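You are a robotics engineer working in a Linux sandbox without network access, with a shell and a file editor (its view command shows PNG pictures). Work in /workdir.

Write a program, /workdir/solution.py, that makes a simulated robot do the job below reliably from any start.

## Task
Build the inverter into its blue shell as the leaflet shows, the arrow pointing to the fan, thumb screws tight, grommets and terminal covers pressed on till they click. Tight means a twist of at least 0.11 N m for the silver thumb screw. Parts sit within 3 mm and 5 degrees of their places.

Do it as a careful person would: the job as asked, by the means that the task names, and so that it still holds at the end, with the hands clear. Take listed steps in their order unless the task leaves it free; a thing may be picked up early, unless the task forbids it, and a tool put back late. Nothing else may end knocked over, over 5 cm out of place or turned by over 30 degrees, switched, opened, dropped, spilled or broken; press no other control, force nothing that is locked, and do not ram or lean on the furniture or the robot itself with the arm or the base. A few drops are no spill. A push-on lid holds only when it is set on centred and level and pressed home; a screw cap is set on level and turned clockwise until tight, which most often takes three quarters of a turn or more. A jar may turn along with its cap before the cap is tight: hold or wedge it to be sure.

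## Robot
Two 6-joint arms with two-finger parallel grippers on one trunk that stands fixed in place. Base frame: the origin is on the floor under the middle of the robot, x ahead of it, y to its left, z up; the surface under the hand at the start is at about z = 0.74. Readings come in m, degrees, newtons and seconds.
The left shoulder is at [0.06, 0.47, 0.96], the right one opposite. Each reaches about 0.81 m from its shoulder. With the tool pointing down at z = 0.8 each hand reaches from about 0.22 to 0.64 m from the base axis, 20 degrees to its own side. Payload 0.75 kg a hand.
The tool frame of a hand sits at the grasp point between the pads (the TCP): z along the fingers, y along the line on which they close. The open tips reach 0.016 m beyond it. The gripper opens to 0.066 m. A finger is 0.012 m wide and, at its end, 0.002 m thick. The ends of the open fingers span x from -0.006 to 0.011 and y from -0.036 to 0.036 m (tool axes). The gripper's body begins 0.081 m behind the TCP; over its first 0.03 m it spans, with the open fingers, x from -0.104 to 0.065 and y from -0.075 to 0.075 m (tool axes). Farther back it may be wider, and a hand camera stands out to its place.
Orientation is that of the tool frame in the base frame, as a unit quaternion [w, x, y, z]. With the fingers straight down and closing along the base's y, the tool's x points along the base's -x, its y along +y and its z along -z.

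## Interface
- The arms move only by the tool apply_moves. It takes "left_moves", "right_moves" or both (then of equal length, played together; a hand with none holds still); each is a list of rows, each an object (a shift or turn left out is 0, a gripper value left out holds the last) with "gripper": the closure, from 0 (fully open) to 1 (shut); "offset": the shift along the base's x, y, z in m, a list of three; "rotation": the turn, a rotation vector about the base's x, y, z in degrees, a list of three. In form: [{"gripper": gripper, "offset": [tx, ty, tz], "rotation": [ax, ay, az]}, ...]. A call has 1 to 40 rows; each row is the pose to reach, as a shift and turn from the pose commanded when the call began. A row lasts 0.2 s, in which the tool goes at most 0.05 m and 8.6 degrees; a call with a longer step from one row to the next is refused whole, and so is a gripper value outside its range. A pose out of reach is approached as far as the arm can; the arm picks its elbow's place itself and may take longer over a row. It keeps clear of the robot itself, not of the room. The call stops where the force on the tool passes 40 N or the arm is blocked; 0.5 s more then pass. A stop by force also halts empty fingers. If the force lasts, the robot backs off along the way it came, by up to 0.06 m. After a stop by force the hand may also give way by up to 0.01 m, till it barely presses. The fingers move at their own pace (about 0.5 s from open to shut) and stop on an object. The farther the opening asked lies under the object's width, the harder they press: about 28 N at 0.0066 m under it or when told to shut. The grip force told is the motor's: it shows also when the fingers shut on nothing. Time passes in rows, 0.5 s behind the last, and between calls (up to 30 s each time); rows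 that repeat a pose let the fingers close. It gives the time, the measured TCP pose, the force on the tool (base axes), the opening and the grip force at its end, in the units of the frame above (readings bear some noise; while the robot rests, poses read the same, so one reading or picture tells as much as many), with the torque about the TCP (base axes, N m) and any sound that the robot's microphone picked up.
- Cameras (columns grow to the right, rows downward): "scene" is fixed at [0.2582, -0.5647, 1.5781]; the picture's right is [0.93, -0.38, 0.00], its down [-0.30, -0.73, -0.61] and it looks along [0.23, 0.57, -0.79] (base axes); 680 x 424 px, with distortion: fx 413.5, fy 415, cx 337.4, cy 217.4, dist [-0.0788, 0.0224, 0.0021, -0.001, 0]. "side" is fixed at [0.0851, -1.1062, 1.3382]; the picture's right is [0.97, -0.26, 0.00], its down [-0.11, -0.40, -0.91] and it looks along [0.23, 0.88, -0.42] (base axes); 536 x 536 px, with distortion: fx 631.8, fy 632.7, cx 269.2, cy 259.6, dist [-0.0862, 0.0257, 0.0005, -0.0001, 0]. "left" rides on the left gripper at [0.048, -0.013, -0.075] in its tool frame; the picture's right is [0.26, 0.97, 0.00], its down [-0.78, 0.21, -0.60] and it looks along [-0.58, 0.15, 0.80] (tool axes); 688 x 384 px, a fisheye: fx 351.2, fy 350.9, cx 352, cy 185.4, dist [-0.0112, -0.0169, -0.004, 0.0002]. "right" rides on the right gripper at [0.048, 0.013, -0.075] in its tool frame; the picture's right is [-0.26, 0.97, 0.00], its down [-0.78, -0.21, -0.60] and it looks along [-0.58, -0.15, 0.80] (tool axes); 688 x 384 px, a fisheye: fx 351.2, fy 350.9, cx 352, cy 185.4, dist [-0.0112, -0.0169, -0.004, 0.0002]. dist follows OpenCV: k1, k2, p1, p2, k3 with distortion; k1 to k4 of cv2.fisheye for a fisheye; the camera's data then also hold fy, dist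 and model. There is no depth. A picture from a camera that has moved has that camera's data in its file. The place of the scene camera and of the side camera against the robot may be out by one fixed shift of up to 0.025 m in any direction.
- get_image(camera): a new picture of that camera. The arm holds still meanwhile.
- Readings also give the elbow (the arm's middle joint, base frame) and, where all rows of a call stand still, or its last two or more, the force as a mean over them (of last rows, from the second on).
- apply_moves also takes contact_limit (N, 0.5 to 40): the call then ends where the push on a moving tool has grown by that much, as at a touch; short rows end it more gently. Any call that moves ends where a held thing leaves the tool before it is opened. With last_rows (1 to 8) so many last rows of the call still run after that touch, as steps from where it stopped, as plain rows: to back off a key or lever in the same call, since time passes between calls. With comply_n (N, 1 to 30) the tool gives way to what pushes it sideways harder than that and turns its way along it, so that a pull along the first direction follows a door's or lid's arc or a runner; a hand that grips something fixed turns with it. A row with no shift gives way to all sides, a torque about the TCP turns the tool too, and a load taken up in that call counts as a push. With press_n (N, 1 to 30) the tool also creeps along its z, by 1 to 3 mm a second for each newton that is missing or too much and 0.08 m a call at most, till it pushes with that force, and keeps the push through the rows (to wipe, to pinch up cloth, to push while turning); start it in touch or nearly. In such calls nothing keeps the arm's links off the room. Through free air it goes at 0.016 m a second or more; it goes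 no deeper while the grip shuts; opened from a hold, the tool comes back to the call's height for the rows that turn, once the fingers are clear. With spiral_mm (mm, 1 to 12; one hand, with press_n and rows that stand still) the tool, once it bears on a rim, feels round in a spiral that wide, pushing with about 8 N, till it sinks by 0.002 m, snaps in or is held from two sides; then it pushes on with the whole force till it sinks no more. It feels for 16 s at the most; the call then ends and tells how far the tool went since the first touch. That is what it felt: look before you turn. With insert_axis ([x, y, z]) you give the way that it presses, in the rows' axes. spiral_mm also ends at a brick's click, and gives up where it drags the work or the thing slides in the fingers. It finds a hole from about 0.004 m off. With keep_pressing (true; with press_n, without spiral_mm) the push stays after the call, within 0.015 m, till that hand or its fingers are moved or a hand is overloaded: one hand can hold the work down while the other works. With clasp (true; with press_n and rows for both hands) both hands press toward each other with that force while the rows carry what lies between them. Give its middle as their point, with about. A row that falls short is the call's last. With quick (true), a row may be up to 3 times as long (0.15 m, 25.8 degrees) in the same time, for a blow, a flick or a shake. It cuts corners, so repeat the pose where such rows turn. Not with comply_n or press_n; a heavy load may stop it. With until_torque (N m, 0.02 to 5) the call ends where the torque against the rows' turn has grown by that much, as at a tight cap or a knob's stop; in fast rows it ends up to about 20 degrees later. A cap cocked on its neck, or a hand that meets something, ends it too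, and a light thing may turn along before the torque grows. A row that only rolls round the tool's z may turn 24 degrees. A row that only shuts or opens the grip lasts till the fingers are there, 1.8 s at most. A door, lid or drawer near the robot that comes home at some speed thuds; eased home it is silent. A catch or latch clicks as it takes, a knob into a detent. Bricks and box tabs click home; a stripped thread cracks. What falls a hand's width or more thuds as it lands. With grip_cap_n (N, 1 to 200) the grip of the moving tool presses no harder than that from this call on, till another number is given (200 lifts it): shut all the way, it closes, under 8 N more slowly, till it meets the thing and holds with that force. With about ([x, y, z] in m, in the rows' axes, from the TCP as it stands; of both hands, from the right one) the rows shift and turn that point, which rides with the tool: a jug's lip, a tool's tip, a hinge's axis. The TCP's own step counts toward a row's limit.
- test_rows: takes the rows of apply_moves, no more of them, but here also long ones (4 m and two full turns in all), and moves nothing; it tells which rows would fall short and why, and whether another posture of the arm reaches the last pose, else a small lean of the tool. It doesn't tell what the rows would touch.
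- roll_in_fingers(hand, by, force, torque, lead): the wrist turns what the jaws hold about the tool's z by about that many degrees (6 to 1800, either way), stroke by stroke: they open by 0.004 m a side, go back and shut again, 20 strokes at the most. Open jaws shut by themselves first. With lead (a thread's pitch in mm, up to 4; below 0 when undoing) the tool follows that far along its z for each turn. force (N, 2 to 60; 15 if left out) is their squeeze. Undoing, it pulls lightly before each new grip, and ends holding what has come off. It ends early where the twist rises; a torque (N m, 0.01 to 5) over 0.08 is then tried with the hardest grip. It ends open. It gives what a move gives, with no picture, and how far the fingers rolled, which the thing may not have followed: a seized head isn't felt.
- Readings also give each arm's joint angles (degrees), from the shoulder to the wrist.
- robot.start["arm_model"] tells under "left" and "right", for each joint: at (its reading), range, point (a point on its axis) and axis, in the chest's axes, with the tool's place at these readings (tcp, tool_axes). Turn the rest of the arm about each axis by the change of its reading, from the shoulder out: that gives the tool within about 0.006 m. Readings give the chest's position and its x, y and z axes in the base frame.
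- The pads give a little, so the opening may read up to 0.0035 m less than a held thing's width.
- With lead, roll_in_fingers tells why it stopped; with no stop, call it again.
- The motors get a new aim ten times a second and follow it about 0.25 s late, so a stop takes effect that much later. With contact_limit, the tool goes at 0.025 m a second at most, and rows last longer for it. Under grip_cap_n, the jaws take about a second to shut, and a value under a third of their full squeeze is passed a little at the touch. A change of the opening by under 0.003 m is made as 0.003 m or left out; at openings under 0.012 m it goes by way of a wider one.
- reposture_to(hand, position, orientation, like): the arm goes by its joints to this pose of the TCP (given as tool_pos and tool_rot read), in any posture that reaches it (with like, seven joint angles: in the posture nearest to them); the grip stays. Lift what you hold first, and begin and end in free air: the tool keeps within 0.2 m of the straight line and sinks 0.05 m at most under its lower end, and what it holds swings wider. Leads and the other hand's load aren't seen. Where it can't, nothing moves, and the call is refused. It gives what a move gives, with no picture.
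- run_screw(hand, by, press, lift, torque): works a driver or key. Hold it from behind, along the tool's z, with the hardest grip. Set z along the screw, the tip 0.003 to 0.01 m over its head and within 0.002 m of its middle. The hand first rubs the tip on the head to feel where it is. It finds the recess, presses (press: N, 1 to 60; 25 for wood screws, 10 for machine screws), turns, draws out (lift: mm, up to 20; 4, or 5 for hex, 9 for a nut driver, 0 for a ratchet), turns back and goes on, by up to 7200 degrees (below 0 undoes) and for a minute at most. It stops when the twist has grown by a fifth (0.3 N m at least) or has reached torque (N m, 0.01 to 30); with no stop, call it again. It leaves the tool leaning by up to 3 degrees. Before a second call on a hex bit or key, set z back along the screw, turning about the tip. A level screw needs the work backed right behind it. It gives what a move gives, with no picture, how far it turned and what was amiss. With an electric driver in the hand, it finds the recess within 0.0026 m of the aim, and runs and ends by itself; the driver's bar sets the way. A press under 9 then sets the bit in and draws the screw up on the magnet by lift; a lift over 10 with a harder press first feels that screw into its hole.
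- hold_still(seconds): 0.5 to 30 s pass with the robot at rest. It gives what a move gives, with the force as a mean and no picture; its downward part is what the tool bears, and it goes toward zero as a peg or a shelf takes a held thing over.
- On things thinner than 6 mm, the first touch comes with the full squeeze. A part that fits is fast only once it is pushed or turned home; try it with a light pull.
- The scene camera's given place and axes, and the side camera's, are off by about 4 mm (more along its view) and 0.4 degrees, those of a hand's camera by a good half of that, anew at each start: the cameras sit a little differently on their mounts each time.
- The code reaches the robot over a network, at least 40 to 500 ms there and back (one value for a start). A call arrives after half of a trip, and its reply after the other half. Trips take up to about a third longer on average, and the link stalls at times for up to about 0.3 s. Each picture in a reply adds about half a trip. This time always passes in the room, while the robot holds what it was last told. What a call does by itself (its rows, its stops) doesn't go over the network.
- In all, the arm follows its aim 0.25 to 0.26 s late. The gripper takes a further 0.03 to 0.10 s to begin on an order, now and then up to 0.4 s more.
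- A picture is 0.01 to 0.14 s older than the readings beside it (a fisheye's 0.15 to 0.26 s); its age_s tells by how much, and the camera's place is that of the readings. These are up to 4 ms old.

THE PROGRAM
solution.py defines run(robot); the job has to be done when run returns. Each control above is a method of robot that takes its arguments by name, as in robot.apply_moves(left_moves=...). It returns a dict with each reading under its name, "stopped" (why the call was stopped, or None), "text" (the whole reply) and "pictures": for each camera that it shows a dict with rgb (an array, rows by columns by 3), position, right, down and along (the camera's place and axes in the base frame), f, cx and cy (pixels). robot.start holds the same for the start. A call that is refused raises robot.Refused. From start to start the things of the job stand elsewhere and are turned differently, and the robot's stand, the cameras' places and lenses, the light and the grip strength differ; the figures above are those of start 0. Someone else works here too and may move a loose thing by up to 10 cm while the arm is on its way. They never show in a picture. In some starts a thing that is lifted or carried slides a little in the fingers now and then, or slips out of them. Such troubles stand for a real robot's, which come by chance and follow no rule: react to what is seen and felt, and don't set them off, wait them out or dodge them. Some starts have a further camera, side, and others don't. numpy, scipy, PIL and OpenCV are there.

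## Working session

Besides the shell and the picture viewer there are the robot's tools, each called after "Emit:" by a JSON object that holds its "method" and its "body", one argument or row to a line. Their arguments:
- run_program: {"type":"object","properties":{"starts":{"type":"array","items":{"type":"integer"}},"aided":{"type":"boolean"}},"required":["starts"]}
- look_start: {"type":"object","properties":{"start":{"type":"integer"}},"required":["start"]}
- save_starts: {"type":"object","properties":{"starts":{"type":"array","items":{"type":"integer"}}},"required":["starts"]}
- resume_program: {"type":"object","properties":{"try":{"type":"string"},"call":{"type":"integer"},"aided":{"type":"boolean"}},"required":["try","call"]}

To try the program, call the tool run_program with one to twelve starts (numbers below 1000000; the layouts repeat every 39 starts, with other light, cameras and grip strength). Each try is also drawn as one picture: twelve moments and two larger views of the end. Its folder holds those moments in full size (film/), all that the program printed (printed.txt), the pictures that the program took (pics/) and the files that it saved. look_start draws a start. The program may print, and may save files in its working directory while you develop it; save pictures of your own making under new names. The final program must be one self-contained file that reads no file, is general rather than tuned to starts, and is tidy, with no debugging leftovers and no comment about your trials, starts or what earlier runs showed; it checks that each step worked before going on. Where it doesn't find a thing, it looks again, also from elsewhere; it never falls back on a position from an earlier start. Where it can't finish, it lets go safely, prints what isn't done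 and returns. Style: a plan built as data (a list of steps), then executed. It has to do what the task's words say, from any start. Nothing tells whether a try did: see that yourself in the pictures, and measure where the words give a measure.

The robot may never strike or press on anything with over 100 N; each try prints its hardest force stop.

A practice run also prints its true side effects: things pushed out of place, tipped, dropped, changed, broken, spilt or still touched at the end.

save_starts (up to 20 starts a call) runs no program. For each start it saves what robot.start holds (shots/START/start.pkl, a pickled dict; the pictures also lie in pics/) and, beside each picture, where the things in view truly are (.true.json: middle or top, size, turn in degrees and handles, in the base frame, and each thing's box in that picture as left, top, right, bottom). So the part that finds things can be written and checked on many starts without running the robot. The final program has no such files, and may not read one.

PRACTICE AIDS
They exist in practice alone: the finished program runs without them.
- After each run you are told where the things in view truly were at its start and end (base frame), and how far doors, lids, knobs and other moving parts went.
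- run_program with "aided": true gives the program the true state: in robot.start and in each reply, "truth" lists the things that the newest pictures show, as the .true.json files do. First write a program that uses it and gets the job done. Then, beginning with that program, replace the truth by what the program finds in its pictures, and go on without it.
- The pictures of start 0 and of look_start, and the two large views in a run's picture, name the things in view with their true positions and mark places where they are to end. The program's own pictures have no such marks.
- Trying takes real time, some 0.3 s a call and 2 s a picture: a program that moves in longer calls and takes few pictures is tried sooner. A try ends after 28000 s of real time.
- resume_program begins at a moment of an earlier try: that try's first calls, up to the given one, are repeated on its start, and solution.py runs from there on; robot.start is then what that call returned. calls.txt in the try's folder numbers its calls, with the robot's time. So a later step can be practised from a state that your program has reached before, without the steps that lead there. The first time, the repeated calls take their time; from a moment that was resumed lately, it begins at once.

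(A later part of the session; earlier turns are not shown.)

```bash
cd /workdir && cat src/h_arm.py
```

```text
# ---------------------------------------------------------------- driving an arm

STIFFNESS = np.array([2.4, 4.6, 4.0, 0.7, 2.3, 0.15])  # N m for each degree
JUMP = np.array([0.18, 0.2, 0.3, 0.25, 0.45, 0.35])  # degrees by which each joint slips as it breaks free
CHANCE = np.random.default_rng(0)


class Arm:
    """One arm. `q` is where its joints are read, `aim` where they were told to go, `tool` where the fingers truly are."""

    def __init__(self, robot, side, belief):
        self.robot, self.side, self.chain = robot, side, Chain(side)
        self.joints = Joints(belief, self.chain, np.delete(robot.start[side + "_joint angles"], 2))
        self.tool = Frame(belief, self.joints, np.eye(4), doubt(0.8, 0.3))
        self.clicked = self.busy = False
        self.read(robot.start)
        mount = inv(self.chain.forward(self.q)) @ View(robot.start["pictures"][side]).T
        self.camera = Frame(belief, self.tool, mount, doubt([2.5, 2.5, 4.0], 0.25))
        self.aim, self.aim_known = self.q.copy(), False
        self.bias, self.drag = np.zeros(6), np.zeros(6)
        self.load = self.leg = self.partner = self.view = None
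        self.greys, self.spoilt, self.clockwise = [], [], self.chain.sense * np.eye(6)[5]

    @property
    def q(self):
        return self.joints.q

    def read(self, reply):
        self.reply = reply
        self.clicked |= any(line.startswith("heard") and ("snap" in line or "click" in line) for line in reply["text"].splitlines())
        self.gap = reply[self.side + "_finger_gap"] / MM
        self.force, self.moment = (np.array(reply[self.side + key]) for key in ("_contact_force", "_moment"))
        w, x, y, z = reply[self.side + "_tool_rot"]
        self.note(pose(reply[self.side + "_tool_pos"], Rotation.from_quat([x, y, z, w]).as_matrix()),
                  np.delete(reply[self.side + "_joint angles"], 2))

    def note(self, T, q):
        """Take in the tool's pose as read. What the offsets leave unexplained fades as the posture changes."""
        for _ in range(2):
            J = self.chain.jacobian(q) / np.array([1e-4] * 3 + [1e-3] * 3)[:, None]
            now = self.chain.forward(q)
            miss = np.r_[(T - now)[:3, 3] / 1e-4, now[:3, :3] @ twist(inv(now) @ T)[3:] / 1e-3]
            q = q + np.linalg.solve(J.T @ J + np.eye(6) / 0.1 ** 2, J.T @ miss)
        moved = norm((q - self.q) * (1, 1, 1, 0.5, 0.5, 0.3))
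        kept = np.exp(-moved / 40)
        self.tool.T = untwist(kept * twist(self.tool.T))
        self.tool.loosen((1 - kept ** 2) * doubt(0.9, 0.35) + min(1.0, moved) * doubt(0.12, 0.05), kept)
        self.joints.q = q

    def joints_for_all(self, poses):
        """The readings at which the fingers truly have each of these poses; NaN where they cannot."""
        return self.chain.inverse(poses @ inv(self.tool.T)) - self.joints.offset

    def joints_for(self, T):
        q = self.joints_for_all(T)
        return None if np.isnan(q[0]) else q

    def reach(self, T):
        q = self.joints_for(T)
        if q is None:
            raise Trouble("a place is out of the %s arm's reach" % self.side)
        return q

    def pose_at(self, q):
        return self.chain.forward(q + self.joints.offset) @ self.tool.T

    # ---- moving

    def lead(self, q, strain):
        """The aim that holds joints at q against weight, with a share of each one's friction (-1 to 1) taken up."""
        sag, friction = lag(self.chain, q)
        return q - sag - self.bias + (friction + self.drag) * strain

    def aims_for(self, path):
        """The aims that take the joints along a path, and leave them at its end with no strain."""
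        aims, q, strain = [], self.q, np.zeros(6)
        for goal in path:
            strain, q = np.clip(strain + (goal - q) / 0.1, -1, 1), goal
            aims.append(self.lead(goal, strain))
        return aims + [aims[-1], self.lead(q, 0)]

    def rows_for(self, aims):
        first, rows = self.chain.forward(self.aim), []
        for T in map(self.chain.forward, aims):
            rows.append({"offset": (T - first)[:3, 3].tolist(), "rotation": np.degrees(twist(T @ inv(first))[3:]).tolist()})
        return rows

    def play(self, aims, gap=None, **options):
        """Send joint aims as rows, splitting those that are too long."""
        steps = []
        for a, b in zip([self.aim] + list(aims), aims):
            metres, degrees = gap_between(self.chain.forward(a), self.chain.forward(b))
            rolling = self.aim_known and not (a - b)[:5].any()
            rows = abs(a - b)[5] / 22.0 if rolling else max(metres / 0.046, degrees / 8.0, abs(a - b)[5] / 12.0)
            steps += list(np.linspace(a, b, 2 + int(rows))[1:])
        while steps:
            now, steps = steps[:40], steps[40:]
            rows = self.rows_for(now)
            if gap is not None:
                rows = [dict(row, gripper=float(np.clip(1 - gap / FINGER_TRAVEL, 0, 1))) for row in rows]
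            self.read(self.robot.apply_moves(**{self.side + "_moves": rows}, **options))
            self.aim = np.array(now[-1])
            hitch = self.reply["stopped"] or "hand out of reach" in self.reply["text"] and "kept back by the robot's own limits"
            if hitch:
                for arm in (self, self.partner):
                    arm.read(self.reply)
                    arm.lose_aim()
                if self.load and "left the tool" in hitch:
                    self.drop()
                raise Stopped("the %s hand was %s" % (self.side, hitch))

    def lose_aim(self):
        """The robot has set the aim by itself; it can only be guessed until the next absolute order."""
        self.aim, self.aim_known = self.lead(self.q, 0), False

    def regain_aim(self):
        if not self.aim_known:
            self.swing_to(self.q)

    def relax(self):
        """Stay here, and press on nothing."""
        self.play([self.lead(self.q, 0)] * 2)

    def unload(self):
        self.load, self.busy, self.bias, self.drag = None, False, np.zeros(6), np.zeros(6)

    def drop(self):
        """Give the load up for lost."""
        self.load.lose()
        self.unload()
        self.grip(self.leg.grasp.opening)

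    @property
    def touches(self):
        """Whether something bears the hand up. Of the force's parts, only the vertical one is told well enough."""
        return self.force[2] > 7

    def steer(self, path, gap=None, free=True):
        """Take the joints along a path. In free air, what they fall short by is allowed for from then on."""
        start = self.q
        self.play(self.aims_for(path), gap)
        miss, late = self.q - path[-1], path[-1] - ([start] + list(path))[len(path) // 2]
        if free and np.abs(miss).max() > 4:
            self.aim_known, self.bias = False, np.zeros(6)
            raise Stopped("the %s hand has not got where it was sent" % self.side)
        if free and not self.touches:
            sure = (np.abs(late) > 0.3) & (late * (path[-1] - start) > 0)
            self.bias += np.where(sure, np.where(np.abs(miss) > 0.4, 0.8, 0.35) * miss, 0)

    def line(self, goal, pace=0.025):
        """Joints along the straight line to a pose, slowing towards its end."""
        start = self.tool.pose
        metres, degrees = gap_between(start, goal)
        whole = left = max(metres, degrees * 4 * MM, 0.1 * MM)
        path = []
        while left > 0:
            left = max(0.0, left - np.clip(0.45 * left, 0.8 * MM, pace))
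            path.append(self.reach(blend(start, goal, 1 - left / whole)))
        return path

    def glide(self, goal, gap=None, pace=0.025, free=True):
        self.steer(self.line(goal, pace), gap, free)

    def draw_back(self, distance):
        self.glide(self.tool.pose @ shift(z=-distance), pace=0.012, free=False)

    def leverage(self, spot):
        """The twist of a frame on the tool for each degree of each joint, and the joint that best moves it along its z."""
        J = adjoint(inv(self.tool.T @ spot)) @ self.joints.slope()[:, self.joints.slot]
        return J, max((0, 1, 2, 4), key=lambda j: abs(unit(J[:3, j])[2]))

    def nudge(self, step):
        """Move joints by a little, and learn from how far they got."""
        goal, way = self.q + step, np.sign(step)
        count = int(np.clip(np.abs(step).max() / 0.25, 1, 5))
        self.play([self.lead(q, way) for q in np.linspace(self.q, goal, count + 1)[1:]] + [self.lead(goal, way), self.lead(goal, 0)])
        miss = np.clip(self.q - goal, -1, 1) * np.abs(way) * (not self.touches)
        self.bias += 0.35 * miss
        self.drag = np.clip(self.drag - 0.25 * miss * way, -0.15, 0.8)

    def settle(self, goal, spot, slack, short=0.0, tries=10):
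        """Bring a frame on the tool to `short` above its goal, on the arc by which `advance` goes there.

        `slack` is the miss that will do, in mm and degrees. Joints slip by jumps, so this takes some tries.
        Returns the miss that is left, in units of the slack.
        """
        scale = np.r_[np.array(slack[:3]) * MM, np.radians(slack[3:])]
        for k in range(tries + 1):
            J, joint = self.leverage(spot)
            slide = np.eye(6) - np.outer(J[:, joint] / J[2, joint] * (1, 1, 0, 1, 1, 1), np.eye(6)[2]) * (short > 0)
            miss = (slide @ twist(inv(self.tool.pose @ spot) @ goal) + (0, 0, short, 0, 0, 0)) / scale
            if np.abs(miss).max() < 1 + 0.1 * k or k == tries or self.touches:
                return np.abs(miss).max()
            J = slide @ J / scale[:, None]
            moving = CHANCE.random((3000, 6)) < 0.5
            A = J * moving[:, None]
            steps = np.linalg.solve(A.transpose(0, 2, 1) @ A + 0.3 * np.eye(6), (miss @ A)[..., None])[..., 0]
            steps += moving * CHANCE.normal(size=steps.shape) * JUMP * CHANCE.random((len(steps), 1))
            steps[np.abs(steps) < 0.7 * JUMP] = 0
            cost = ((miss - steps @ J.T) ** 2).sum(axis=1) + (steps != 0) @ (0.2 * JUMP * np.linalg.norm(J, axis=0)) ** 2
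            self.nudge(steps[np.argmin(cost + 0.3 * (steps ** 2).sum(axis=1) + 1e3 * ~steps.any(axis=1))])

    def advance(self, spot, distance):
        """Move a frame on the tool down its z by one joint alone, which keeps it truest."""
        J, joint = self.leverage(spot)
        self.play(self.aims_for(np.linspace(self.q, self.q - np.eye(6)[joint] * distance / J[2, joint], 4)[1:]))

    def swing_to(self, q):
        """Go to joints through free air by an absolute order, after which the aim is known."""
        aim = self.lead(q, np.clip((q - self.q) / 0.5, -1, 1))
        T = self.chain.forward(aim)
        x, y, z, w = Rotation.from_matrix(T[:3, :3]).as_quat()
        self.read(self.robot.reposture_to(hand=self.side, position=T[:3, 3].tolist(), orientation=[w, x, y, z],
                                          like=np.insert(aim, 2, 0).tolist()))
        self.aim, self.aim_known = aim, True

    def grip(self, gap, **options):
        """Open or shut the fingers to a gap in mm."""
        self.play([self.aim] * 2, gap, **options)

    def yielding(self, force, point):
        """By how many degrees the aims must lead the joints for a force (base axes) at a point of the tool (tool axes)."""
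        J = np.degrees(self.chain.jacobian(self.q + self.joints.offset))
        return J.T @ np.r_[force, np.cross(self.tool.pose[:3, :3] @ point, force)] / STIFFNESS

    def tremor(self, spot, reach, rows):
        """Changes of the aims that shake a frame on the tool by `reach`, and end in a rest.

        Only the pitch is stiff enough to keep a part sliding; meanwhile the rolls sweep it sideways.
        """
        lever, beats = np.linalg.norm(self.leverage(spot)[0][:3], axis=0), 2 * np.pi * (np.arange(rows) + 0.5)
        waves = np.c_[np.zeros((rows, 3)), np.sin(beats / rows) * (min(reach / lever[3], 1.5) + 0.3),
                      np.sign(np.sin(beats / 4)) * (reach / lever[4] + 0.5), np.sin(beats / 8)]
        return np.pad(waves, ((1, 2), (0, 0)))

    def rub(self, goal, spot, force, reach):
        """Press a frame on the tool down its z and rub it about, so that it slips in where it has caught."""
        q, down = self.reach(goal), -(goal @ spot)[:3, 2]
        strain = np.clip((self.reach(pose(0.01 * down) @ goal) - q) / 0.4, -1, 1) * (1, 1, 1, 0, 0, 0)
        self.play(self.lead(q, strain) + self.yielding(force * down, spot[:3, 3]) + self.tremor(spot, reach, 16))

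    # ---- seeing

    def take(self, picture):
        """A picture of this hand's camera, placed as well as is known, with the fingers masked."""
        view = self.view = View(picture, self.greys)
        view.arm, view.reply, view.q, view.fingers = self, self.reply, self.q, fingers(round(self.gap * 2) / 2)
        view.frame, view.T = self.camera, self.camera.pose
        width, height = view.size
        rays = view.rays(np.stack(np.meshgrid(np.arange(1, width, 3), np.arange(1, height, 3)), -1))
        own = self.camera.T
        hidden = (view.fingers.cast(own[:3, 3], rays @ own[:3, :3].T)[1] >= 0) | (rays[:, 2] < 0.5)
        hidden = cv2.resize(hidden.reshape((height + 1) // 3, -1).astype(np.uint8), (width, height), interpolation=cv2.INTER_NEAREST)
        view.clear = 1 - cv2.dilate(hidden, np.ones((5, 5), np.uint8))
        return view

    def picture(self):
        return self.robot.get_image(camera=self.side)["pictures"][self.side]

    def sight_fingers(self, picture):
        """Find how the camera sits on the hand from the open fingers in its picture. Tells whether they were seen."""
        view = View(picture)
        view.frame = self.camera
        return measure(view, self.tool, fingers(round(self.gap * 2) / 2), floor=doubt(0.1, 0.1), least=0.3)[1]
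```

```bash
cd /workdir && cat src/p_plan.py src/q_run.py src/l_ways.py
```

```text
# ---------------------------------------------------------------- the job

@dataclass(eq=False)
class Step:
    """Fill each of the `seats` (poses in the lower shell's frame) with a part of a kind.

    `put` gets the held part into its seat; `secure` makes it fast and checks it.
    `host` is the part that it fits to; `slants` limits the grasp's tilt; `steadied` asks for the other hand on the case;
    `finish` is a grasp that has to be within reach in the seat afterwards.
    """
    text: str
    kind: Kind
    seats: list
    entry: Entry
    put: callable
    secure: callable
    host: Kind = LOWER
    slants: tuple = (-90, 90)
    steadied: bool = False
    finish: Grasp = None

    @cached_property
    def fitting(self):
        """For each seat: the part's poses in it and the grasps that have room there, with the cost of their crowding."""
        ways = {id(seat): [(at, k, crowding(grasp, roomy(self.kind, at), built_before(self.kind), self.kind.rise * at[:3, 2]))
                           for at in self.kind.alike(seat)[:self.kind.sides:1 + self.kind.small] for k, grasp in enumerate(self.kind.grasps)
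                           if self.slants[0] <= slant(grasp) <= self.slants[1] and (at @ grasp.T)[2, 2] < -0.35] for seat in self.seats}
        return {key: [way for way in found if np.isfinite(way[2])] for key, found in ways.items()}


BOARD_SEAT = shift(z=0.0068)
FAN_SEAT, OUTLET_SEAT = shift(-0.1124, 0, 0.003) @ turn(Z, -90), shift(0.1124, 0, 0.003) @ turn(Z, 90)
END_ENTRY = Entry((0.0266,), 0.04, np.eye(4), (0.35, 0.7, 1.2, 1.5, 0.6, 0.8))
COVER_ENTRY = Entry((0.017,), 0.025, shift(z=-0.0095), (0.4, 0.4, 1.2, 1.5, 1.5, 9))
PLAN = [
    Step("press the grommets into the flanges", GROMMET, [shift(a * 0.07, b * 0.061, 0.0128) for a, b in CORNERS],
         Entry((0.0084,), 0.03, shift(z=-0.0127), (0.5, 0.5, 1.2, 2, 2, 9)), push_on, press_home, slants=(-30, 30)),
    Step("lay the liner in the lower shell", LINER, [shift(z=0.003)],
         Entry((0.008,), 0.06, np.eye(4), (0.6, 0.8, 1.2, 1.5, 1, 0.8)), lay_liner, check_liner),
    Step("set the circuit board on the liner", BOARD, [BOARD_SEAT],
         Entry((0.023, 0.003), 0.045, np.eye(4), (0.5, 0.7, 1.2, 1, 0.6, 0.5)), set_in, check_fit),
    Step("lay the thermal pad on the heat sink", PAD, [BOARD_SEAT @ shift(-0.022, 0.0298, 0.049)],
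         Entry((0.0,), 0.03, np.eye(4), (0.7, 0.6, 1.2, 2, 1.5, 1.2)), set_in, check_fit, host=BOARD),
    Step("slide the fan end in at the arrow's head", FAN, [FAN_SEAT], END_ENTRY, slide_in, check_fit),
    Step("slide the outlet end in", OUTLET, [OUTLET_SEAT], END_ENTRY, slide_in, check_fit),
    Step("put the upper shell on", UPPER, [UPPER_SEAT],
         Entry((0.029, 0), 0.03, np.eye(4), (0.45, 0.35, 1.2, 1, 0.5, 0.25)), set_in, true_lid),
    Step("screw the thumb screws tight", SCREW, [UPPER_SEAT @ shift(a * 0.101, b * 0.0375, 0.0385) for a, b in CORNERS],
         screw_entry(9.9, 2.6, 8.7), stand_screw, tighten, slants=(0, 55), finish=TWIRL),
] + [
    Step("press the %s on" % kind.name, kind, [FAN_SEAT @ shift(x, -0.0185, 0.042) @ turn(X, 90)], COVER_ENTRY, push_on, press_home,
         host=FAN, steadied=True) for kind, x in ((RED_COVER, 0.0271), (BLACK_COVER, -0.0271))
]


def put_back(cell, arm):
    """Put down the part that a hand holds at the easiest site, or else where it was taken from."""
    leg, thing = arm.leg, arm.load
    relay = Relay(cell, [thing], resting_sites(cell, [thing], at_once=True), grasps=[leg.grasp._replace(T=inv(thing.T))])
    origin = Site(leg.pick, 0, cell.bench, RACK_ENTRY, thing.rest or thing.kind.rests[0])
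    for way in itertools.chain(relay.outlets(arm), [leg._replace(site=origin, place=leg.pick)]):
        with suppress(Trouble):
            put_down(cell, anchored(way))
        if arm.load is None:
            return
    arm.drop()


def clear_away(cell):
    """Get both hands empty and out of the way, as far as that can be done."""
    for arm in cell.arms:
        with suppress(Trouble, cell.robot.Refused):
            if arm.load:
                put_back(cell, arm)
        with suppress(Trouble, cell.robot.Refused):
            arm.busy = arm.load is not None
            cell.park(arm)


def find_lost(cell, step, sought):
    """Look for all that is lost; for what the step can do without, only once."""
    for thing in cell.things:
        needed = thing.kind in (step.kind, LOWER) or (thing.kind, step.kind) == (STRIP, SCREW)
        if thing.lost and thing.kind not in HOLDERS and (needed or thing not in sought) and not seek(cell, thing):
            sought.append(thing)
            if needed:
                raise Trouble("the %s is nowhere to be seen" % thing.name)


def carry_out(cell, stances, steps):
    """Do the first of the steps. After a trouble the hands are cleared and the rest of the step is planned anew."""
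    step, case, berth, troubles, sought = steps[0], cell.one(LOWER), None, 0, []
    while berth or free_seats(cell, step):
        try:
            if troubles and not case.lost:
                with suppress(Trouble):
                    locate_case(cell)
            find_lost(cell, step, sought)
            if berth is None or berth.thing.seat is None:
                stand_case(cell, stances, steps)
                berth = Berth(cell, fetch(cell, step))
                step.put(berth)
            step.secure(berth)
            berth = None
        except (Trouble, cell.robot.Refused) as trouble:
            troubles += 1
            if troubles > 5 + len(step.seats):
                raise
            print("Trying again to %s: %s." % (step.text, trouble))
            if isinstance(trouble, NoWay):
                stances.barred.append((step, case.pose))
            elif cell.attempt:
                cell.attempt[0].spoilt.append(cell.attempt[1])
            clear_away(cell)
            cell.attempt = None
    for arm in cell.arms:
        arm.spoilt.clear()


def run(robot):
    cell, steps = Cell(robot), list(PLAN)
    try:
        calibrate(cell)
        survey(cell)
        stances = Stances(cell)
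        while steps:
            carry_out(cell, stances, steps)
            print("Done:", steps.pop(0).text)
    except (Trouble, robot.Refused) as trouble:
        print("Giving up: %s." % trouble)
    clear_away(cell)
    for step in steps:
        print("Not done:", step.text)


# ---------------------------------------------------------------- choosing grasps, and sites at which to change them

@dataclass(frozen=True)
class Entry:
    """The `heights` at which a part may catch on its way in, and how true its `lead` must be there (`slack`, in mm and degrees).

    `rubs` are the forces and reaches with which it may be worked free. A narrow `hole` is looked for on its own.
    """
    heights: tuple
    hover: float
    lead: np.ndarray
    slack: tuple
    rubs: tuple = ((2, 1.5), (3.5, 2), (5, 2.5), (6.5, 3))
    hole: Face = None


def screw_entry(mouth, radius, neck):
    """For a screw whose tip enters a hole, and passes its narrowest place, when the screw is that high (mm) over its place."""
    return Entry((neck * MM,), 0.02, shift(z=-0.0175), (0.3, 0.3, 1.2, 1.5, 1.5, 9), ((1, 0.8), (1.5, 1.1), (2, 1.5)),
                 Face(radius, mouth - 17.5, hole=True))


Site = namedtuple("Site", "T fee host entry rest seat", defaults=[None])  # T: a part's pose there; fee: the cost of a stop there on the way
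Leg = namedtuple("Leg", "thing arm grasp pick site place")  # pick, place: the part's poses, spun to suit the grasp
FLAT_ENTRY = Entry((0.0,), 0.03, np.eye(4), (3, 3, 1.2, 1.5, 1.5, 8), rubs=())
STRIP_ENTRY = screw_entry(10, 2.5, 10)
RACK_ENTRY = Entry((0.013,), 0.025, np.eye(4), (0.6, 0.6, 1.2, 1.5, 1.5, 1.5))
TOPPLING = {SCREW: resting(55, 11.3, 24), PAD: resting(45, 8.5, 24)}  # for a hand that cannot lay them quite flat


class Floor(Chart):
    """How much free bench there is round each spot."""

    def __init__(self, scenery):
        super().__init__((0.52, 0, TABLE), (0.42, 0.7), 2 * MM)
        free = np.pad(np.ones(np.subtract(self.points.shape[:2], 2), np.uint8), 1)
        for corners in by_height(scenery):
            self.fill(free, corners, 0)
        self.room = cv2.distanceTransform(free, cv2.DIST_L2, 5) * self.step

    def clearance(self, shape, poses):
        """How far a shape keeps from all else in each of many poses."""
        found = []
        for some in np.array_split(poses, 1 + len(poses) // 1000):
            cells = self.cells(shape.footprint @ some[:, :2, :3].transpose(0, 2, 1) + some[:, None, :2, 3]) + 0.5
            found.append(self.room.ravel()[np.ravel_multi_index(cells.astype(int).T, self.room.shape, "clip")].min(axis=0))
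        return np.concatenate(found)


def level_poses(xs, ys, yaws):
    poses = np.tile([flat(0, 0, yaw) for yaw in yaws], (len(xs), len(ys), 1, 1, 1))
    poses[..., 0, 3], poses[..., 1, 3] = xs[:, None, None], ys[:, None]
    return poses.reshape(-1, 4, 4)


def under(points, poses, margin):
    """Whether the case in each of many poses comes within a margin of each of some points."""
    x, y = np.moveaxis(np.abs((points[:, :2] - poses[:, None, :2, 3]) @ poses[:, :2, :2]) - margin, -1, 0)
    return (x < 0.118) & (y < 0.046) | (x < 0.095) & (y < 0.072 - margin / 3)


def in_the_way(cell, points, poses):
    """Whether the case in each of many poses would keep the hands from each of some points. Far off, they come in at a slant."""
    ways = np.array([(arm.chain.shoulder - points) * (1, 1, 0) for arm in cell.arms])
    way = ways[np.linalg.norm(ways, axis=2).argmin(axis=0), np.arange(len(points))]
    slant = np.clip(np.linalg.norm(way, axis=1, keepdims=True) - 0.55, 0, 0.08) * unit(way)
    return under(points, poses, 0.033) | under(points + slant, poses, 0.033)


def reach_costs(cell, grasps, poses):
    """What it costs to work at each pose of a part, for each arm and each grasp."""
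    if len(poses) > 1 and len(poses) * len(grasps) > 30000:
        return np.vstack([reach_costs(cell, grasps, some) for some in np.array_split(poses, 2)])
    tools = poses[..., None, :, :] @ np.array([g.T for g in grasps])
    tools[..., 2, 3] += 0.025
    leaning = (np.arccos(np.clip(-tools[..., 2, 2], -1, 1)) / 1.0) ** 2 + np.array([g.cost for g in grasps]) / 2
    return np.stack([effort(arm, tools) + leaning for arm in cell.arms], axis=-2)


def slant(grasp):
    """By how many degrees a grasp leans about its closing line; above zero, the camera comes over the part's top."""
    return round(np.degrees(np.arctan2(grasp.T[2, 0], -grasp.T[2, 2])))


def crowding(grasp, at, scenery, out=0.025 * Z, hover=0 * Z):
    """The cost of what stands near the open hand on a part at a pose, and on its ways from there; infinite if it touches.

    The part leaves by `out`, and is brought by way of `hover`.
    """
    T, (jaws, body) = at @ grasp.T, hand(grasp.opening)
    least = 0.006
    for away in (0 * Z, out / 3, out, -0.008 * T[:3, 2], -0.02 * T[:3, 2], -0.04 * T[:3, 2]):
        least = room([jaws], pose(away) @ T, scenery, least)
        if least < 0.0005:
            return np.inf
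    behind = min(room([body], pose(away) @ T, scenery, 0.012) for away in (0 * Z, -0.04 * T[:3, 2], hover))
    return np.inf if behind < 0 else ((0.006 - least) / 0.005) ** 2 + ((0.012 - behind) / 0.012) ** 2


def roomy(kind, seat):
    """Where the open hand must have room on a part that is built in. The liner is let go with the fingers nearly shut."""
    return shift(z=0.03) @ seat if kind is LINER else seat


def strewn(cell):
    """The small parts that lie about."""
    return [t for t in cell.things if t.kind.small and t.seat is None and not t.lost]


def resting_sites(cell, things, at_once=False):
    """Where a part may be put down for a while: on the free bench, and a screw in the strip.

    Small parts can be cleared away for a shell, unless it has to be put down `at_once`; then a small part may also be tipped over.
    """
    kind, sites = things[0].kind, []
    moving = cell.riders(things[0]) if len(things) == 1 else []
    clearable = strewn(cell) if kind in (LOWER, UPPER) and not at_once else []
    floor, points = Floor(cell.scenery(moving + clearable) + cell.bounds), np.reshape([t.middle for t in clearable], (-1, 3))
    tipped = (kind.small or kind is PAD) and (at_once or kind is not SCREW and any(t.rest and t.rest.T[2, 2] < 0.8 for t in things))
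    for rest in [] if kind in (FAN, OUTLET) else kind.rests[:1] + [TOPPLING.get(kind, kind.rests[-1])] * tipped:
        yaws = [0] if rest.turns == 1 else range(0, 360 if rest.lying else 360 // kind.sides, 30)
        apart = 0.035 if rest.lying else 0.025
        poses = level_poses(np.arange(0.225, 0.66, apart), np.arange(-0.4, 0.41, apart), yaws) @ rest.T
        fees = 2 + rest.lying + 8 * (rest is TOPPLING.get(kind)) + 4 * under(points, poses, 0.025).sum(axis=1)
        sites += [Site(T, fee + max(0, 1 - free / 0.05), cell.bench, FLAT_ENTRY, rest)
                  for T, fee, free in zip(poses, fees, floor.clearance(kind.shape, poses)) if free > 0.012]
    for x, _ in STRIP_HOLES[:4] if kind is SCREW else ():
        T = cell.one(STRIP).pose @ shift(x * MM, 0, 0.0215)
        if all(norm((t.pose - T)[:2, 3]) > 0.012 for t in cell.things if t.kind.small):
            sites.append(Site(T, 3, cell.one(STRIP), STRIP_ENTRY, kind.rests[1]))
    return sites


class Relay:
    """The ways by which the hands may get one of some like parts from where it lies to other sites, in one leg or more.

    `cost` has a row for each pose at each site, the parts' own sites first, and a column for each arm and grasp.
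    """

    def __init__(self, cell, things, sites, slants=(-90, 90), grasps=None):
        self.cell, self.things, self.kind = cell, things, things[0].kind
        sunk = [min(0, headroom([(t.shape, np.eye(4))], t.pose)) for t in things]
        self.sites = [Site(shift(z=-z) @ t.pose, np.inf, None, None, t.rest) for t, z in zip(things, sunk)] + sites
        self.grasps, self.vetted = grasps or self.kind.grasps, set()
        like = {lying: self.kind.alike(np.eye(4), lying) for lying in (False, True)}
        poses = [site.T @ like[bool(site.rest and site.rest.lying)] for site in self.sites]
        counts = [len(p) for p in poses]
        self.poses, self.first = np.vstack(poses), np.cumsum([0] + counts[:-1])
        self.site = np.repeat(np.arange(len(counts)), counts)
        self.fees = np.array([site.fee for site in self.sites])
        cost = reach_costs(cell, self.grasps, self.poses)
        for k, grasp in enumerate(self.grasps):
            corners = apply(grasp.T, np.vstack([shape.hull for shape, _ in hand(grasp.opening)]))
            cost[(self.poses[:, 2, :3] @ corners.T).min(axis=1) + self.poses[:, 2, 3] < TABLE - 0.0006, :, k] = np.inf
            if not slants[0] <= slant(grasp) <= slants[1]:
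                cost[np.repeat([site.rest is None for site in self.sites], counts), :, k] = np.inf
        self.cost = cost

    def vet(self, row, k):
        """Count in what stands in the way of a grasp at a row's pose. Tells whether that had not been done yet."""
        if (row, k) in self.vetted:
            return False
        self.vetted.add((row, k))
        index, at = self.site[row], self.poses[row]
        site, thing = self.sites[index], self.things[min(index, len(self.things) - 1)]
        scenery = self.cell.scenery(self.cell.riders(thing) if site.host is None or len(self.things) == 1 else ())
        at, out = (roomy(self.kind, at), at[:3, 2]) if site.rest is None else (shift(z=0.002) @ at, Z)
        hover = site.entry.heights[0] + site.entry.hover if site.entry else 0
        tool = self.poses[row] @ self.grasps[k].T
        stops = np.array([pose(-0.003 * out) @ tool, tool @ shift(z=-0.04), pose(max(hover, self.kind.rise) * out) @ tool])
        self.cost[row, :, k] += [np.inf if np.isnan(arm.joints_for_all(stops)).any() else 0 for arm in self.cell.arms]
        self.cost[row, :, k] += crowding(self.grasps[k], at, scenery, self.kind.rise * out, hover * out)
        return True

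    def spread(self):
        """The least costs of getting a part to each row and into each grasp, and whence it comes in each case."""
        cost = self.cost.reshape(len(self.poses), -1)
        at = np.where(np.arange(len(self.sites)) < len(self.things), 0.0, np.inf)
        for _ in range(4):
            taking = at[self.site, None] + cost
            source, held = taking.argmin(axis=0), taking.min(axis=0)
            leaving = held + cost
            column, arrived = leaving.argmin(axis=1), leaving.min(axis=1)
            at = np.minimum(at, np.minimum.reduceat(arrived, self.first) + self.fees)
        return arrived, column, held, source

    def holds(self, vetted):
        """What it costs to have a part in each arm's hand in each grasp."""
        for row, k in np.argwhere(np.isfinite(self.cost[self.site < len(self.things)]).any(axis=1)) if vetted else ():
            self.vet(row, k)
        return self.spread()[2].reshape(2, -1)

    def way(self, prices):
        """The cost and the legs of the best way to a site, given a price for ending at each."""
        prices = np.r_[np.full(len(self.things), np.inf), prices][self.site]
        for _ in range(1500):
            arrived, column, _, source = self.spread()
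            row = (arrived + prices).argmin()
            total, legs = (arrived + prices)[row], []
            while np.isfinite(total) and (not legs or self.site[legs[0][0]] >= len(self.things)):
                if legs:
                    rows = np.flatnonzero(self.site == self.site[legs[0][0]])
                    row = rows[arrived[rows].argmin()]
                legs.insert(0, (source[column[row]], row, *divmod(column[row], len(self.grasps))))
            if not any([self.vet(row, k) for start, end, _, k in legs for row in (start, end)]):
                return total, [Leg(self.things[self.site[legs[0][0]]], self.cell.arms[arm], self.grasps[k], self.poses[start],
                                   self.sites[self.site[end]], self.poses[end]) for start, end, arm, k in legs]
        return np.inf, []

    def outlets(self, arm):
        """The legs by which an arm may put down the part that it holds: the easiest one for each sort of site."""
        side, away = self.cell.arms.index(arm), np.linalg.norm((self.poses - self.poses[0])[:, :2, 3], axis=1)
        prices = self.fees[self.site] + away / 0.15 + in_the_way(self.cell, self.poses[:, :3, 3], self.cell.one(LOWER).pose[None])[0]
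        while np.isfinite(total := self.cost[:, side, 0] + prices).any():
            row = total.argmin()
            site = self.sites[self.site[row]]
            if not self.vet(row, 0):
                yield Leg(self.things[0], arm, self.grasps[0], self.poses[0], site, self.poses[row])
                prices[np.array([other.rest is site.rest for other in self.sites])[self.site]] = np.inf
```

```bash
cd /workdir && cat exp/hook.py && cat tb.sh ln.sh mk.sh dr.sh
```

```text
import pickle,time as _time,traceback,glob,sys
np.set_printoptions(linewidth=200,precision=1,suppress=True)
SIX=np.array([1e3,1e3,1e3,57.3,57.3,57.3])
NOTE=['']; COUNT=[0]; LOG=open('log.txt','w'); CALLS={'n':0,'t':0,'truth':[]}; KEEP=True; CELL=[None]
def say(*a): print(*a,file=LOG); LOG.flush()
def note(*a): NOTE[0]=' '.join(str(x) for x in a); say(f'== t={CALLS["t"]:.0f} c={CALLS["n"]} cpu={_time.process_time():.0f}',NOTE[0])
def short(t): return {'lower shell':'low','upper shell':'up','circuit board':'board','thermal pad':'pad','fan end':'fan','outlet end':'out','grommet':'gro','thumb screw':'scr','red cover':'red','black cover':'blk'}.get(t.name,t.name)+(str(CELL[0].all(t.kind).index(t)) if t.kind.count>1 else '')
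def true_near(t):
    key=t.name.split()[-1] if t.kind in(BOARD,PAD,SCREW,RED_COVER,BLACK_COVER) else t.name.split()[0]
    c=[x for x in CALLS['truth'] if key in x['name']]
    if not c: return ''
    x=min(c,key=lambda x:norm(np.array(x['centre'])-t.middle)); return f"true{(np.array(x['centre'])*1e3).round()} y{x['yaw']} t{x['tilt']}"
def true_off(t):
    key=t.name.split()[-1] if t.kind in(BOARD,PAD,SCREW,RED_COVER,BLACK_COVER) else t.name.split()[0]
    c=[x for x in CALLS['truth'] if key in x['name']]; L=[x for x in CALLS['truth'] if 'lower' in x['name']]
    if not c or not L or t.seat is None: return true_near(t)
    x=min(c,key=lambda x:norm(np.array(x['centre'])-t.middle)); L=L[0]
    d=apply(turn(Z,-L['yaw']),np.subtract(x['centre'],L['centre']))+LOWER.shape.middle-apply(t.seat,t.shape.middle)
    return f"TRUEOFF{d*1e3} y{(x['yaw']-L['yaw']+45)%90-45:.0f} t{x['tilt']}"
def where(t): return f'{short(t)}{(t.middle*1e3).round()} y{heading(t.pose[:3,0]):.0f} t{angle_between(t.pose[:3,2],Z):.0f}' if not t.lost else short(t)+' lost'
class Spy:
    def __init__(s,robot): s.r=robot; s.start=robot.start; s.Refused=robot.Refused
    def __getattr__(s,name):
        def call(**k):
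            try: r=getattr(s.r,name)(**k)
            except s.Refused as e: say('   !! REFUSED',name,e); CALLS['n']+=1; raise
            CALLS['n']+=1; CALLS['t']=r.get('time',CALLS['t'])
            if CALLS['t']>LIMIT: raise SystemError('time limit')
            if name=='get_image': CALLS['truth']=r.get('truth',[])
            extra=[l for l in r['text'].split('\n') if l and not l.startswith(('time','left_','right_','left joints','right joints','chest','stops so far','truth'))]
            if extra and name!='get_image': say('   !!',r.get('time'),' | '.join(extra)[:300])
            return r
        return call
def _overlay(view,items,scale=1.5):
    im=cv2.resize((255*(view.rgb[:,:,::-1]/255.)**.75).astype(np.uint8),None,fx=scale,fy=scale,interpolation=cv2.INTER_CUBIC)
    for shape,T,col in items:
        Tc=inv(view.T)@T; P=apply(Tc,shape.samples[shape.outline(inv(Tc)[:3,3]),:3]); uv=((view.pixels(P[P[:,2]>.01])+.5)*scale).astype(int)
        uv=uv[(uv>=0).all(1)&(uv<im.shape[1::-1]).all(1)]; im[uv[:,1],uv[:,0]]=col
    return im
def around(owner,name):
    def deco(f):
        old=getattr(owner,name) if owner else globals()[name]
        new=lambda *a,**k: f(old,*a,**k)
        setattr(owner,name,new) if owner else globals().__setitem__(name,new)
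    return deco
@around(Cell,'observe')
def _(old,self,arm,*a,**k):
    before={t:t.pose for t in self.things}; tool=arm.tool.pose
    v=old(self,arm,*a,**k); COUNT[0]+=1; v.n=COUNT[0]
    def mv(t): return norm((apply(inv(arm.tool.pose)@t.pose,t.shape.middle)-apply(inv(tool)@before[t],t.shape.middle)))*1e3
    say(f' o{COUNT[0]} {arm.side[0]} '+' '.join(f'{short(t)}:{f.cover:.2f}/{mv(t):.1f}' for t,f in v.fits.items())+' | '+' '.join(f'{short(t)}:{f.cover:.2f}({f.seen})' for t,f in v.missed.items() if f.seen>12))
    pickle.dump(dict(T=v.T,M=arm.camera.T,gap=arm.gap,side=arm.side,things=[(t.name,t.pose) for t in self.things],fits=[self.things.index(t) for t in v.fits],missed=[self.things.index(t) for t in v.missed],note=NOTE[0],time=CALLS['t'],tool=arm.tool.pose,load=arm.load and self.things.index(arm.load),pic=CALLS['pic'],greys=arm.greys,truth=CALLS['truth'],bounds=[([o.corners*1e3 for o in sh.solids],T) for sh,T in self.bounds]),open(f'o{COUNT[0]:03d}.pkl','wb'))
    return v
@around(Arm,'take')
def _(old,self,picture): CALLS['pic']=dict(picture,rgb=cv2.imencode('.png',picture['rgb'],[16,1])[1]); return old(self,picture)
N=[0]; NUD=open('nudges.txt','w'); STE=open('steers.txt','w')
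@around(Arm,'settle')
def _(old,self,goal,spot,*a,**k):
    N[0]=0; r=old(self,goal,spot,*a,**k); say(f' s n={N[0]} left={r:.2f}',-twist(inv(self.tool.pose@spot)@goal)*SIX); return r
@around(Arm,'nudge')
def _(old,self,step):
    q=self.q; old(self,step); N[0]+=1; NUD.write(' '.join(f'{x:.3f}' for x in np.r_[N[0],step,self.q-q,self.bias,self.drag])+'\n'); NUD.flush()
@around(Arm,'steer')
def _(old,self,path,gap=None,free=True):
    q=self.q; b=self.bias.copy(); d=self.drag.copy(); old(self,path,gap,free); late=path[-1]-([q]+list(path))[len(path)//2]
    if free: STE.write(self.side+' '+(short(self.load) if self.load else '-')+' '+' '.join(f'{x:.3f}' for x in np.r_[path[-1],late,self.q-path[-1],b,d])+'\n'); STE.flush()
def _trouble(self,*a):
    Exception.__init__(self,*a); say('   TROUBLE',a,'@',' < '.join(f.name for f in traceback.extract_stack()[-2:-14:-1] if f.name not in('_','<lambda>')))
Trouble.__init__=_trouble
@around(None,'search')
def _(old,views,kind,*a):
    r=old(views,kind,*a); say('  search',kind.name,' '.join(f'{m.score:.2f}/{m.gain*1e6:.0f}@{m.T[0,3]:.3f},{m.T[1,3]:.3f}' for m in r)); return r
@around(None,'inspect')
def _(old,cell,thing,kind,spot,level):
    note('inspect',thing.name,spot*1e3,level); old(cell,thing,kind,spot,level); say('  ->',where(thing),true_near(thing))
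@around(None,'oriented')
def _(old,views,thing,T):
    say('  match',thing.name,round(sys._getframe(2).f_locals['found'].score,2)); return old(views,thing,T)
@around(None,'locate_case')
def _(old,cell):
    c=cell.one(LOWER); w=where(c); old(cell); say('  located',w,'->',where(c),true_near(c))
@around(Cell,'measure_in')
def _(old,self,view,things,*a):
    old(self,view,things,*a)
    if sys._getframe(2).f_code.co_name=='inspect': say('  fit',[round(f.cover,2) for f in view.fits.values()],[round(f.cover,2) for f in view.missed.values()])
@around(None,'close_in')
def _(old,cell,leg):
    a=leg.arm; note('take',where(leg.thing),a.side,'tilt',slant(leg.grasp),'w',leg.grasp.width,'q',a.joints_for(leg.pick@leg.grasp.T)); old(cell,leg)
    say('  shut',f'{a.gap:.1f}',twist(inv(leg.thing.pose@leg.grasp.T@TIPS)@a.tool.pose@TIPS)*SIX,where(leg.thing),true_near(leg.thing))
@around(None,'pick')
def _(old,cell,leg):
    old(cell,leg); say('  inhand',f'{leg.arm.gap:.1f}',twist(leg.grasp.T@leg.thing.T)*SIX)
@around(Berth,'approach')
def _(old,self):
    note('bring',short(self.thing),'to','seat' if self.site.seat is not None else 'bench' if self.host is self.cell.bench else 'strip',(self.host.pose@self.place)[:3,3]*1e3,'q',self.arm.joints_for(self.goal(0))); old(self)
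def _state(b,tag): say(f'  {tag}',b.off*SIX,'F',b.arm.force,f'gap {b.arm.gap:.1f}')
@around(Berth,'aim')
def _(old,self):
    p=self.place; old(self); t=self.thing
    say('  aim',twist(inv(p)@self.place)[:2]*1e3,'inhand',twist(self.arm.leg.grasp.T@t.T)*SIX,where(t),true_near(t))
@around(Berth,'enter')
def _(old,self,h): old(self,h); _state(self,f'entered {h}')
@around(Berth,'sink')
def _(old,self,h): r=old(self,h); _state(self,f'sunk {r}'); return r
@around(None,'press')
def _(old,b,home,point,most,*a):
    arm=b.arm; play=arm.play; row=[]
    def spy(*a,**k):
        try: play(*a,**k)
        finally: row.append(f'{arm.force@b.axis:.0f}/{norm(arm.force):.0f}:{1e3*b.axis@(apply(arm.tool.pose,point)-apply(home,point)):.1f}')
    arm.play=spy
    try: return old(b,home,point,most,*a)
    finally: del arm.play; say('  press',most,' '.join(row),b.clicked)
@around(None,'poke')
def _(old,b): note('poke',short(b.thing)); old(b)
@around(Berth,'seen')
def _(old,self):
    r=old(self); say('  result',short(self.thing),r,self.off*SIX,true_off(self.thing)); return r
@around(None,'wind')
def _(old,arm,angle,*a):
    q5=arm.q[5]; T0=arm.tool.pose; r=old(arm,angle,*a); say(f'  wind {angle:.0f}',r,f'got {abs(arm.q[5]-q5):.0f} gap {arm.gap:.1f} moved',(arm.tool.pose-T0)[:3,3]*1e3); return r
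@around(None,'bears_twist')
def _(old,arm): r=old(arm); say('  bears',r); return r
@around(None,'put_back')
def _(old,cell,arm): note('put back',short(arm.load),twist(arm.leg.grasp.T@arm.load.T)*SIX); old(cell,arm)
@around(None,'take_head')
def _(old,b,angle): r=old(b,angle); say('  head',b.off[:3]*1e3,true_off(b.thing)); return r
@around(Berth,'rub')
def _(old,self,*a): h=self.off[2]*1e3; old(self,*a); _state(self,f'rub {a[0]} from {h:.1f}')
@around(None,'slide')
def _(old,cell,move):
    note('slide to',move.leg.place[:2,3],round(heading(move.leg.place[:3,0])),len(move.sweep)); old(cell,move); say('  slid',where(move.leg.thing),true_near(move.leg.thing))
@around(None,'seek')
def _(old,cell,thing): note('seek',short(thing)); r=old(cell,thing); say('  sought',where(thing),true_near(thing)); return r
# ---- checkpoints
def _names():
    K=[k for k in globals().values() if isinstance(k,Kind)]; return {k.name:k for k in K},[s for st in PLAN for s in st.seats]
def checkpoint(cell):
    K,seats=_names(); F=cell.belief.frames
    if any(a.load for a in cell.arms): return
    d=dict(P=cell.belief.P,bounds=[([o.corners*1e3 for o in sh.solids],T,sh.spacing*1e3) for sh,T in cell.bounds],count=COUNT[0],skip=MINE,n=CALLS['n'],time=CALLS['t'],
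      frames=[(f.T,F.index(f.parent) if f.parent else None) for f in F],
      things=[(t.name,next((i for i,r in enumerate([*t.kind.rests,*t.kind.fallen]) if r is t.rest),None),next((i for i,s in enumerate(seats) if s is t.seat),None),t.watched,t.haunts) for t in cell.things],
      arms=[(a.joints.offset,a.q,a.aim,a.aim_known,a.bias,a.drag,a.greys) for a in cell.arms])
    pickle.dump(d,open(f'ck{CALLS["n"]:04d}.pkl','wb')); say('CHECKPOINT',CALLS['n'],CALLS['t'])
def restore(cell,d):
    K,seats=_names()
    for name,r,s,w,ls in d['things']:
        t=cell.add(K[name]); t.rest=None if r is None else [*t.kind.rests,*t.kind.fallen][r]; t.seat=None if s is None else seats[s]; t.watched=w; t.haunts=ls
    F=cell.belief.frames
    for f,(T,p) in zip(F,d['frames']): f.T=T; f.parent=None if p is None else F[p]
    for a,x in zip(cell.arms,d['arms']): a.joints.offset,a.joints.q,a.aim,a.aim_known,a.bias,a.drag,a.greys=x
    up=cell.one(UPPER)
    if up.seat is not None: up.T=up.seat@shift(x=twist(inv(up.seat)@up.T)[0]); up.watched=False; cell.one(LOWER).shape=joined([cell.one(LOWER),up])
    cell.belief.P=d['P']; cell.bounds=[(Shape([Solid(o,'any') for o in sh],sp),T) for sh,T,sp in d['bounds']]; COUNT[0]=d['count']; CALLS['n']=d['n']
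@around(None,'stand_case')
def _(old,cell,*a): checkpoint(cell); note('plan'); old(cell,*a)
@around(None,'fetch')
def _(old,cell,step): checkpoint(cell); return old(cell,step)
RESUME=[None]
@around(None,'calibrate')
def _(old,cell):
    CELL[0]=cell
    if not RESUME[0]: old(cell)
@around(None,'survey')
def _(old,cell):
    if RESUME[0]: return restore(cell,RESUME[0])
    old(cell); note('surveyed',' '.join(where(t) for t in cell.things))
SKIP=eval(open('/workdir/exp/skip.txt').read())
@around(None,'carry_out')
def _(old,cell,stances,steps):
    name=steps[0].kind.name
    if name in MINE: return
    if name+'/2' in MINE: steps[0].seats=steps[0].seats[1:3]; steps[0].__dict__.pop('fitting',None)
    TROUBLES[0]=0
    try: old(cell,stances,steps)
    except (Trouble,Enough,cell.robot.Refused) as e: print('FAILED',name,e); say('FAILED',name,e); TROUBLES[0]=-9; clear_away(cell)
    say('STEP',name,f'{CALLS["t"]:.0f}')
class Enough(Exception): pass
TROUBLES=[0]
@around(None,'clear_away')
def _(old,cell):
    TROUBLES[0]+=1
    if TROUBLES[0]>5 and sys._getframe(2).f_code.co_name=='carry_out': raise Enough('enough')
    old(cell)
_print=print
def print(*a,**k):
    if k or not str(a[0]).startswith(('Done','Trying')): _print(*a,**k)
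MINE=[]; LIMIT=4600
@around(None,'run')
def _(old,robot):
    if robot.start['time']>0:
        for f in sorted(glob.glob('/workdir/runs/*/ck*.pkl'))[::-1]:
            d=pickle.load(open(f,'rb'))
            if all(np.abs(np.delete(robot.start[s+'_joint angles'],2)-x[1]).max()<.6 for s,x in zip(('left','right'),d['arms'])) and abs(d['time']-robot.start['time'])<3: RESUME[0]=d; say('resumed',f); break
        else: print('no checkpoint',robot.start['time']); return
        robot.start['pictures']=pickle.load(open('/workdir/shots/0/start.pkl','rb'))['pictures']
    else:
        for s,names in SKIP.items():
            if norm(np.subtract(pickle.load(open(f'/workdir/shots/{s}/start.pkl','rb'))['left_tool_pos'],robot.start['left_tool_pos']))<1e-3: MINE.extend(names)
    if RESUME[0]: MINE.extend(RESUME[0].get('skip',[]))
    try:
        old(Spy(robot)); CALLS['truth']=robot.get_image(camera='scene').get('truth',[])
        for t in CELL[0].things:
            if t.seat is not None: say('FINAL',short(t),true_off(t))
    except Exception: say(traceback.format_exc()); print(traceback.format_exc()[-300:])
    import resource; note('end rss',resource.getrusage(0).ru_maxrss//1024)
@around(None,'find_bore')
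def _(old,view,hole,expected):
    r=old(view,hole,expected); e=apply(inv(hole),view.T[:3,3]); say('  bore',r[:2]*1e3,'expected',apply(inv(hole),expected)[:2]*1e3,f'a{angle_between(e,Z):.0f} d{norm(e)*1e3:.0f}'); return r
@around(Berth,'touch_down')
def _(old,self):
    T=self.thing.T; old(self); say('  touch',twist(inv(T)@self.thing.T)[:3]*1e3,where(self.thing),true_near(self.thing))
#!/bin/bash
# tb.sh RUN : troubles per start
for d in /workdir/runs/$1_start*; do echo "## $(basename $d) $(grep STEP $d/log.txt | awk '{printf "%s:%s ", substr($2,1,3), $NF}')"
grep -nE "TROUBLE|FAILED" $d/log.txt | sed -E "s/ +TROUBLE \(['\"](the |there is )?/ /; s/['\"],\) @ / @/; s/(play|steer|glide|carry_out|run|__enter__|<module>)( < |$)//g; s/ < /</g" | cut -c1-${W:-105} | awk '{k=$0; sub(/^[0-9]+:/,"",k); if(k==p){printf " +%s",substr($0,1,index($0,":")-1)}else{printf "\n%s",$0}; p=k} END{print ""}' | grep .; done
#!/bin/bash
# ln.sh RUN_startS from to : terse log by line numbers
sed -n "$2,$3p" runs/$1/log.txt | grep -v "${V:-^ o\|^ s \|CHECKP\|plan$\|  match\|  fit\|  search}" | sed -E 's/ +/ /g; s/\[ /[/g; s/\. / /g; s/\.\]/]/g; s/ c=[0-9]+ cpu=[0-9]+//; s/== t=/@/; s/ < (carry_out|run|<module>).*//; s/: the force on the tool.*one//; s/; the commanded pose is now the measured one//; s/\.0 t/ t/g; s/the thumb screw//; s/-0 /0 /g; s/TRUEOFF/TO/' | cut -c1-${W:-170} | grep -v "${X:-^$}"
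#!/bin/bash
# mk.sh starts...
cd /workdir; cp solution.py /tmp/sol_mock.py
echo "$@" | tr ' ' '\n' | xargs -P2 -I{} bash -c 'export MD=/tmp/mock{}; rm -rf $MD; r=$(timeout 600 python mock.py {} ${RATE:-0} 2>&1 | tail -3 | tr "\n" " "); echo "$r $(grep -E "TROUBLE|Error" $MD/log.txt | cut -c12-75 | sort | uniq -c | tr -s " \n" " ")"; rm -f $MD/*.pkl'
#!/bin/bash
# dr.sh starts...
cd /workdir; echo "$@" | tr ' ' '\n' | xargs -P2 -n3 python dry.py > v/a.txt 2>&1
sed -E 's/ [0-9]\.[0-9],[0-9]\.[0-9]([]>])/\1/g; s/\[scr.>strip\] scr/S/g; s/>0\.[0-9]+,-?0\.[0-9]+//g; s/N=[0-9]+ //; s/there is no way to bring//' v/a.txt | cut -c1-330
```

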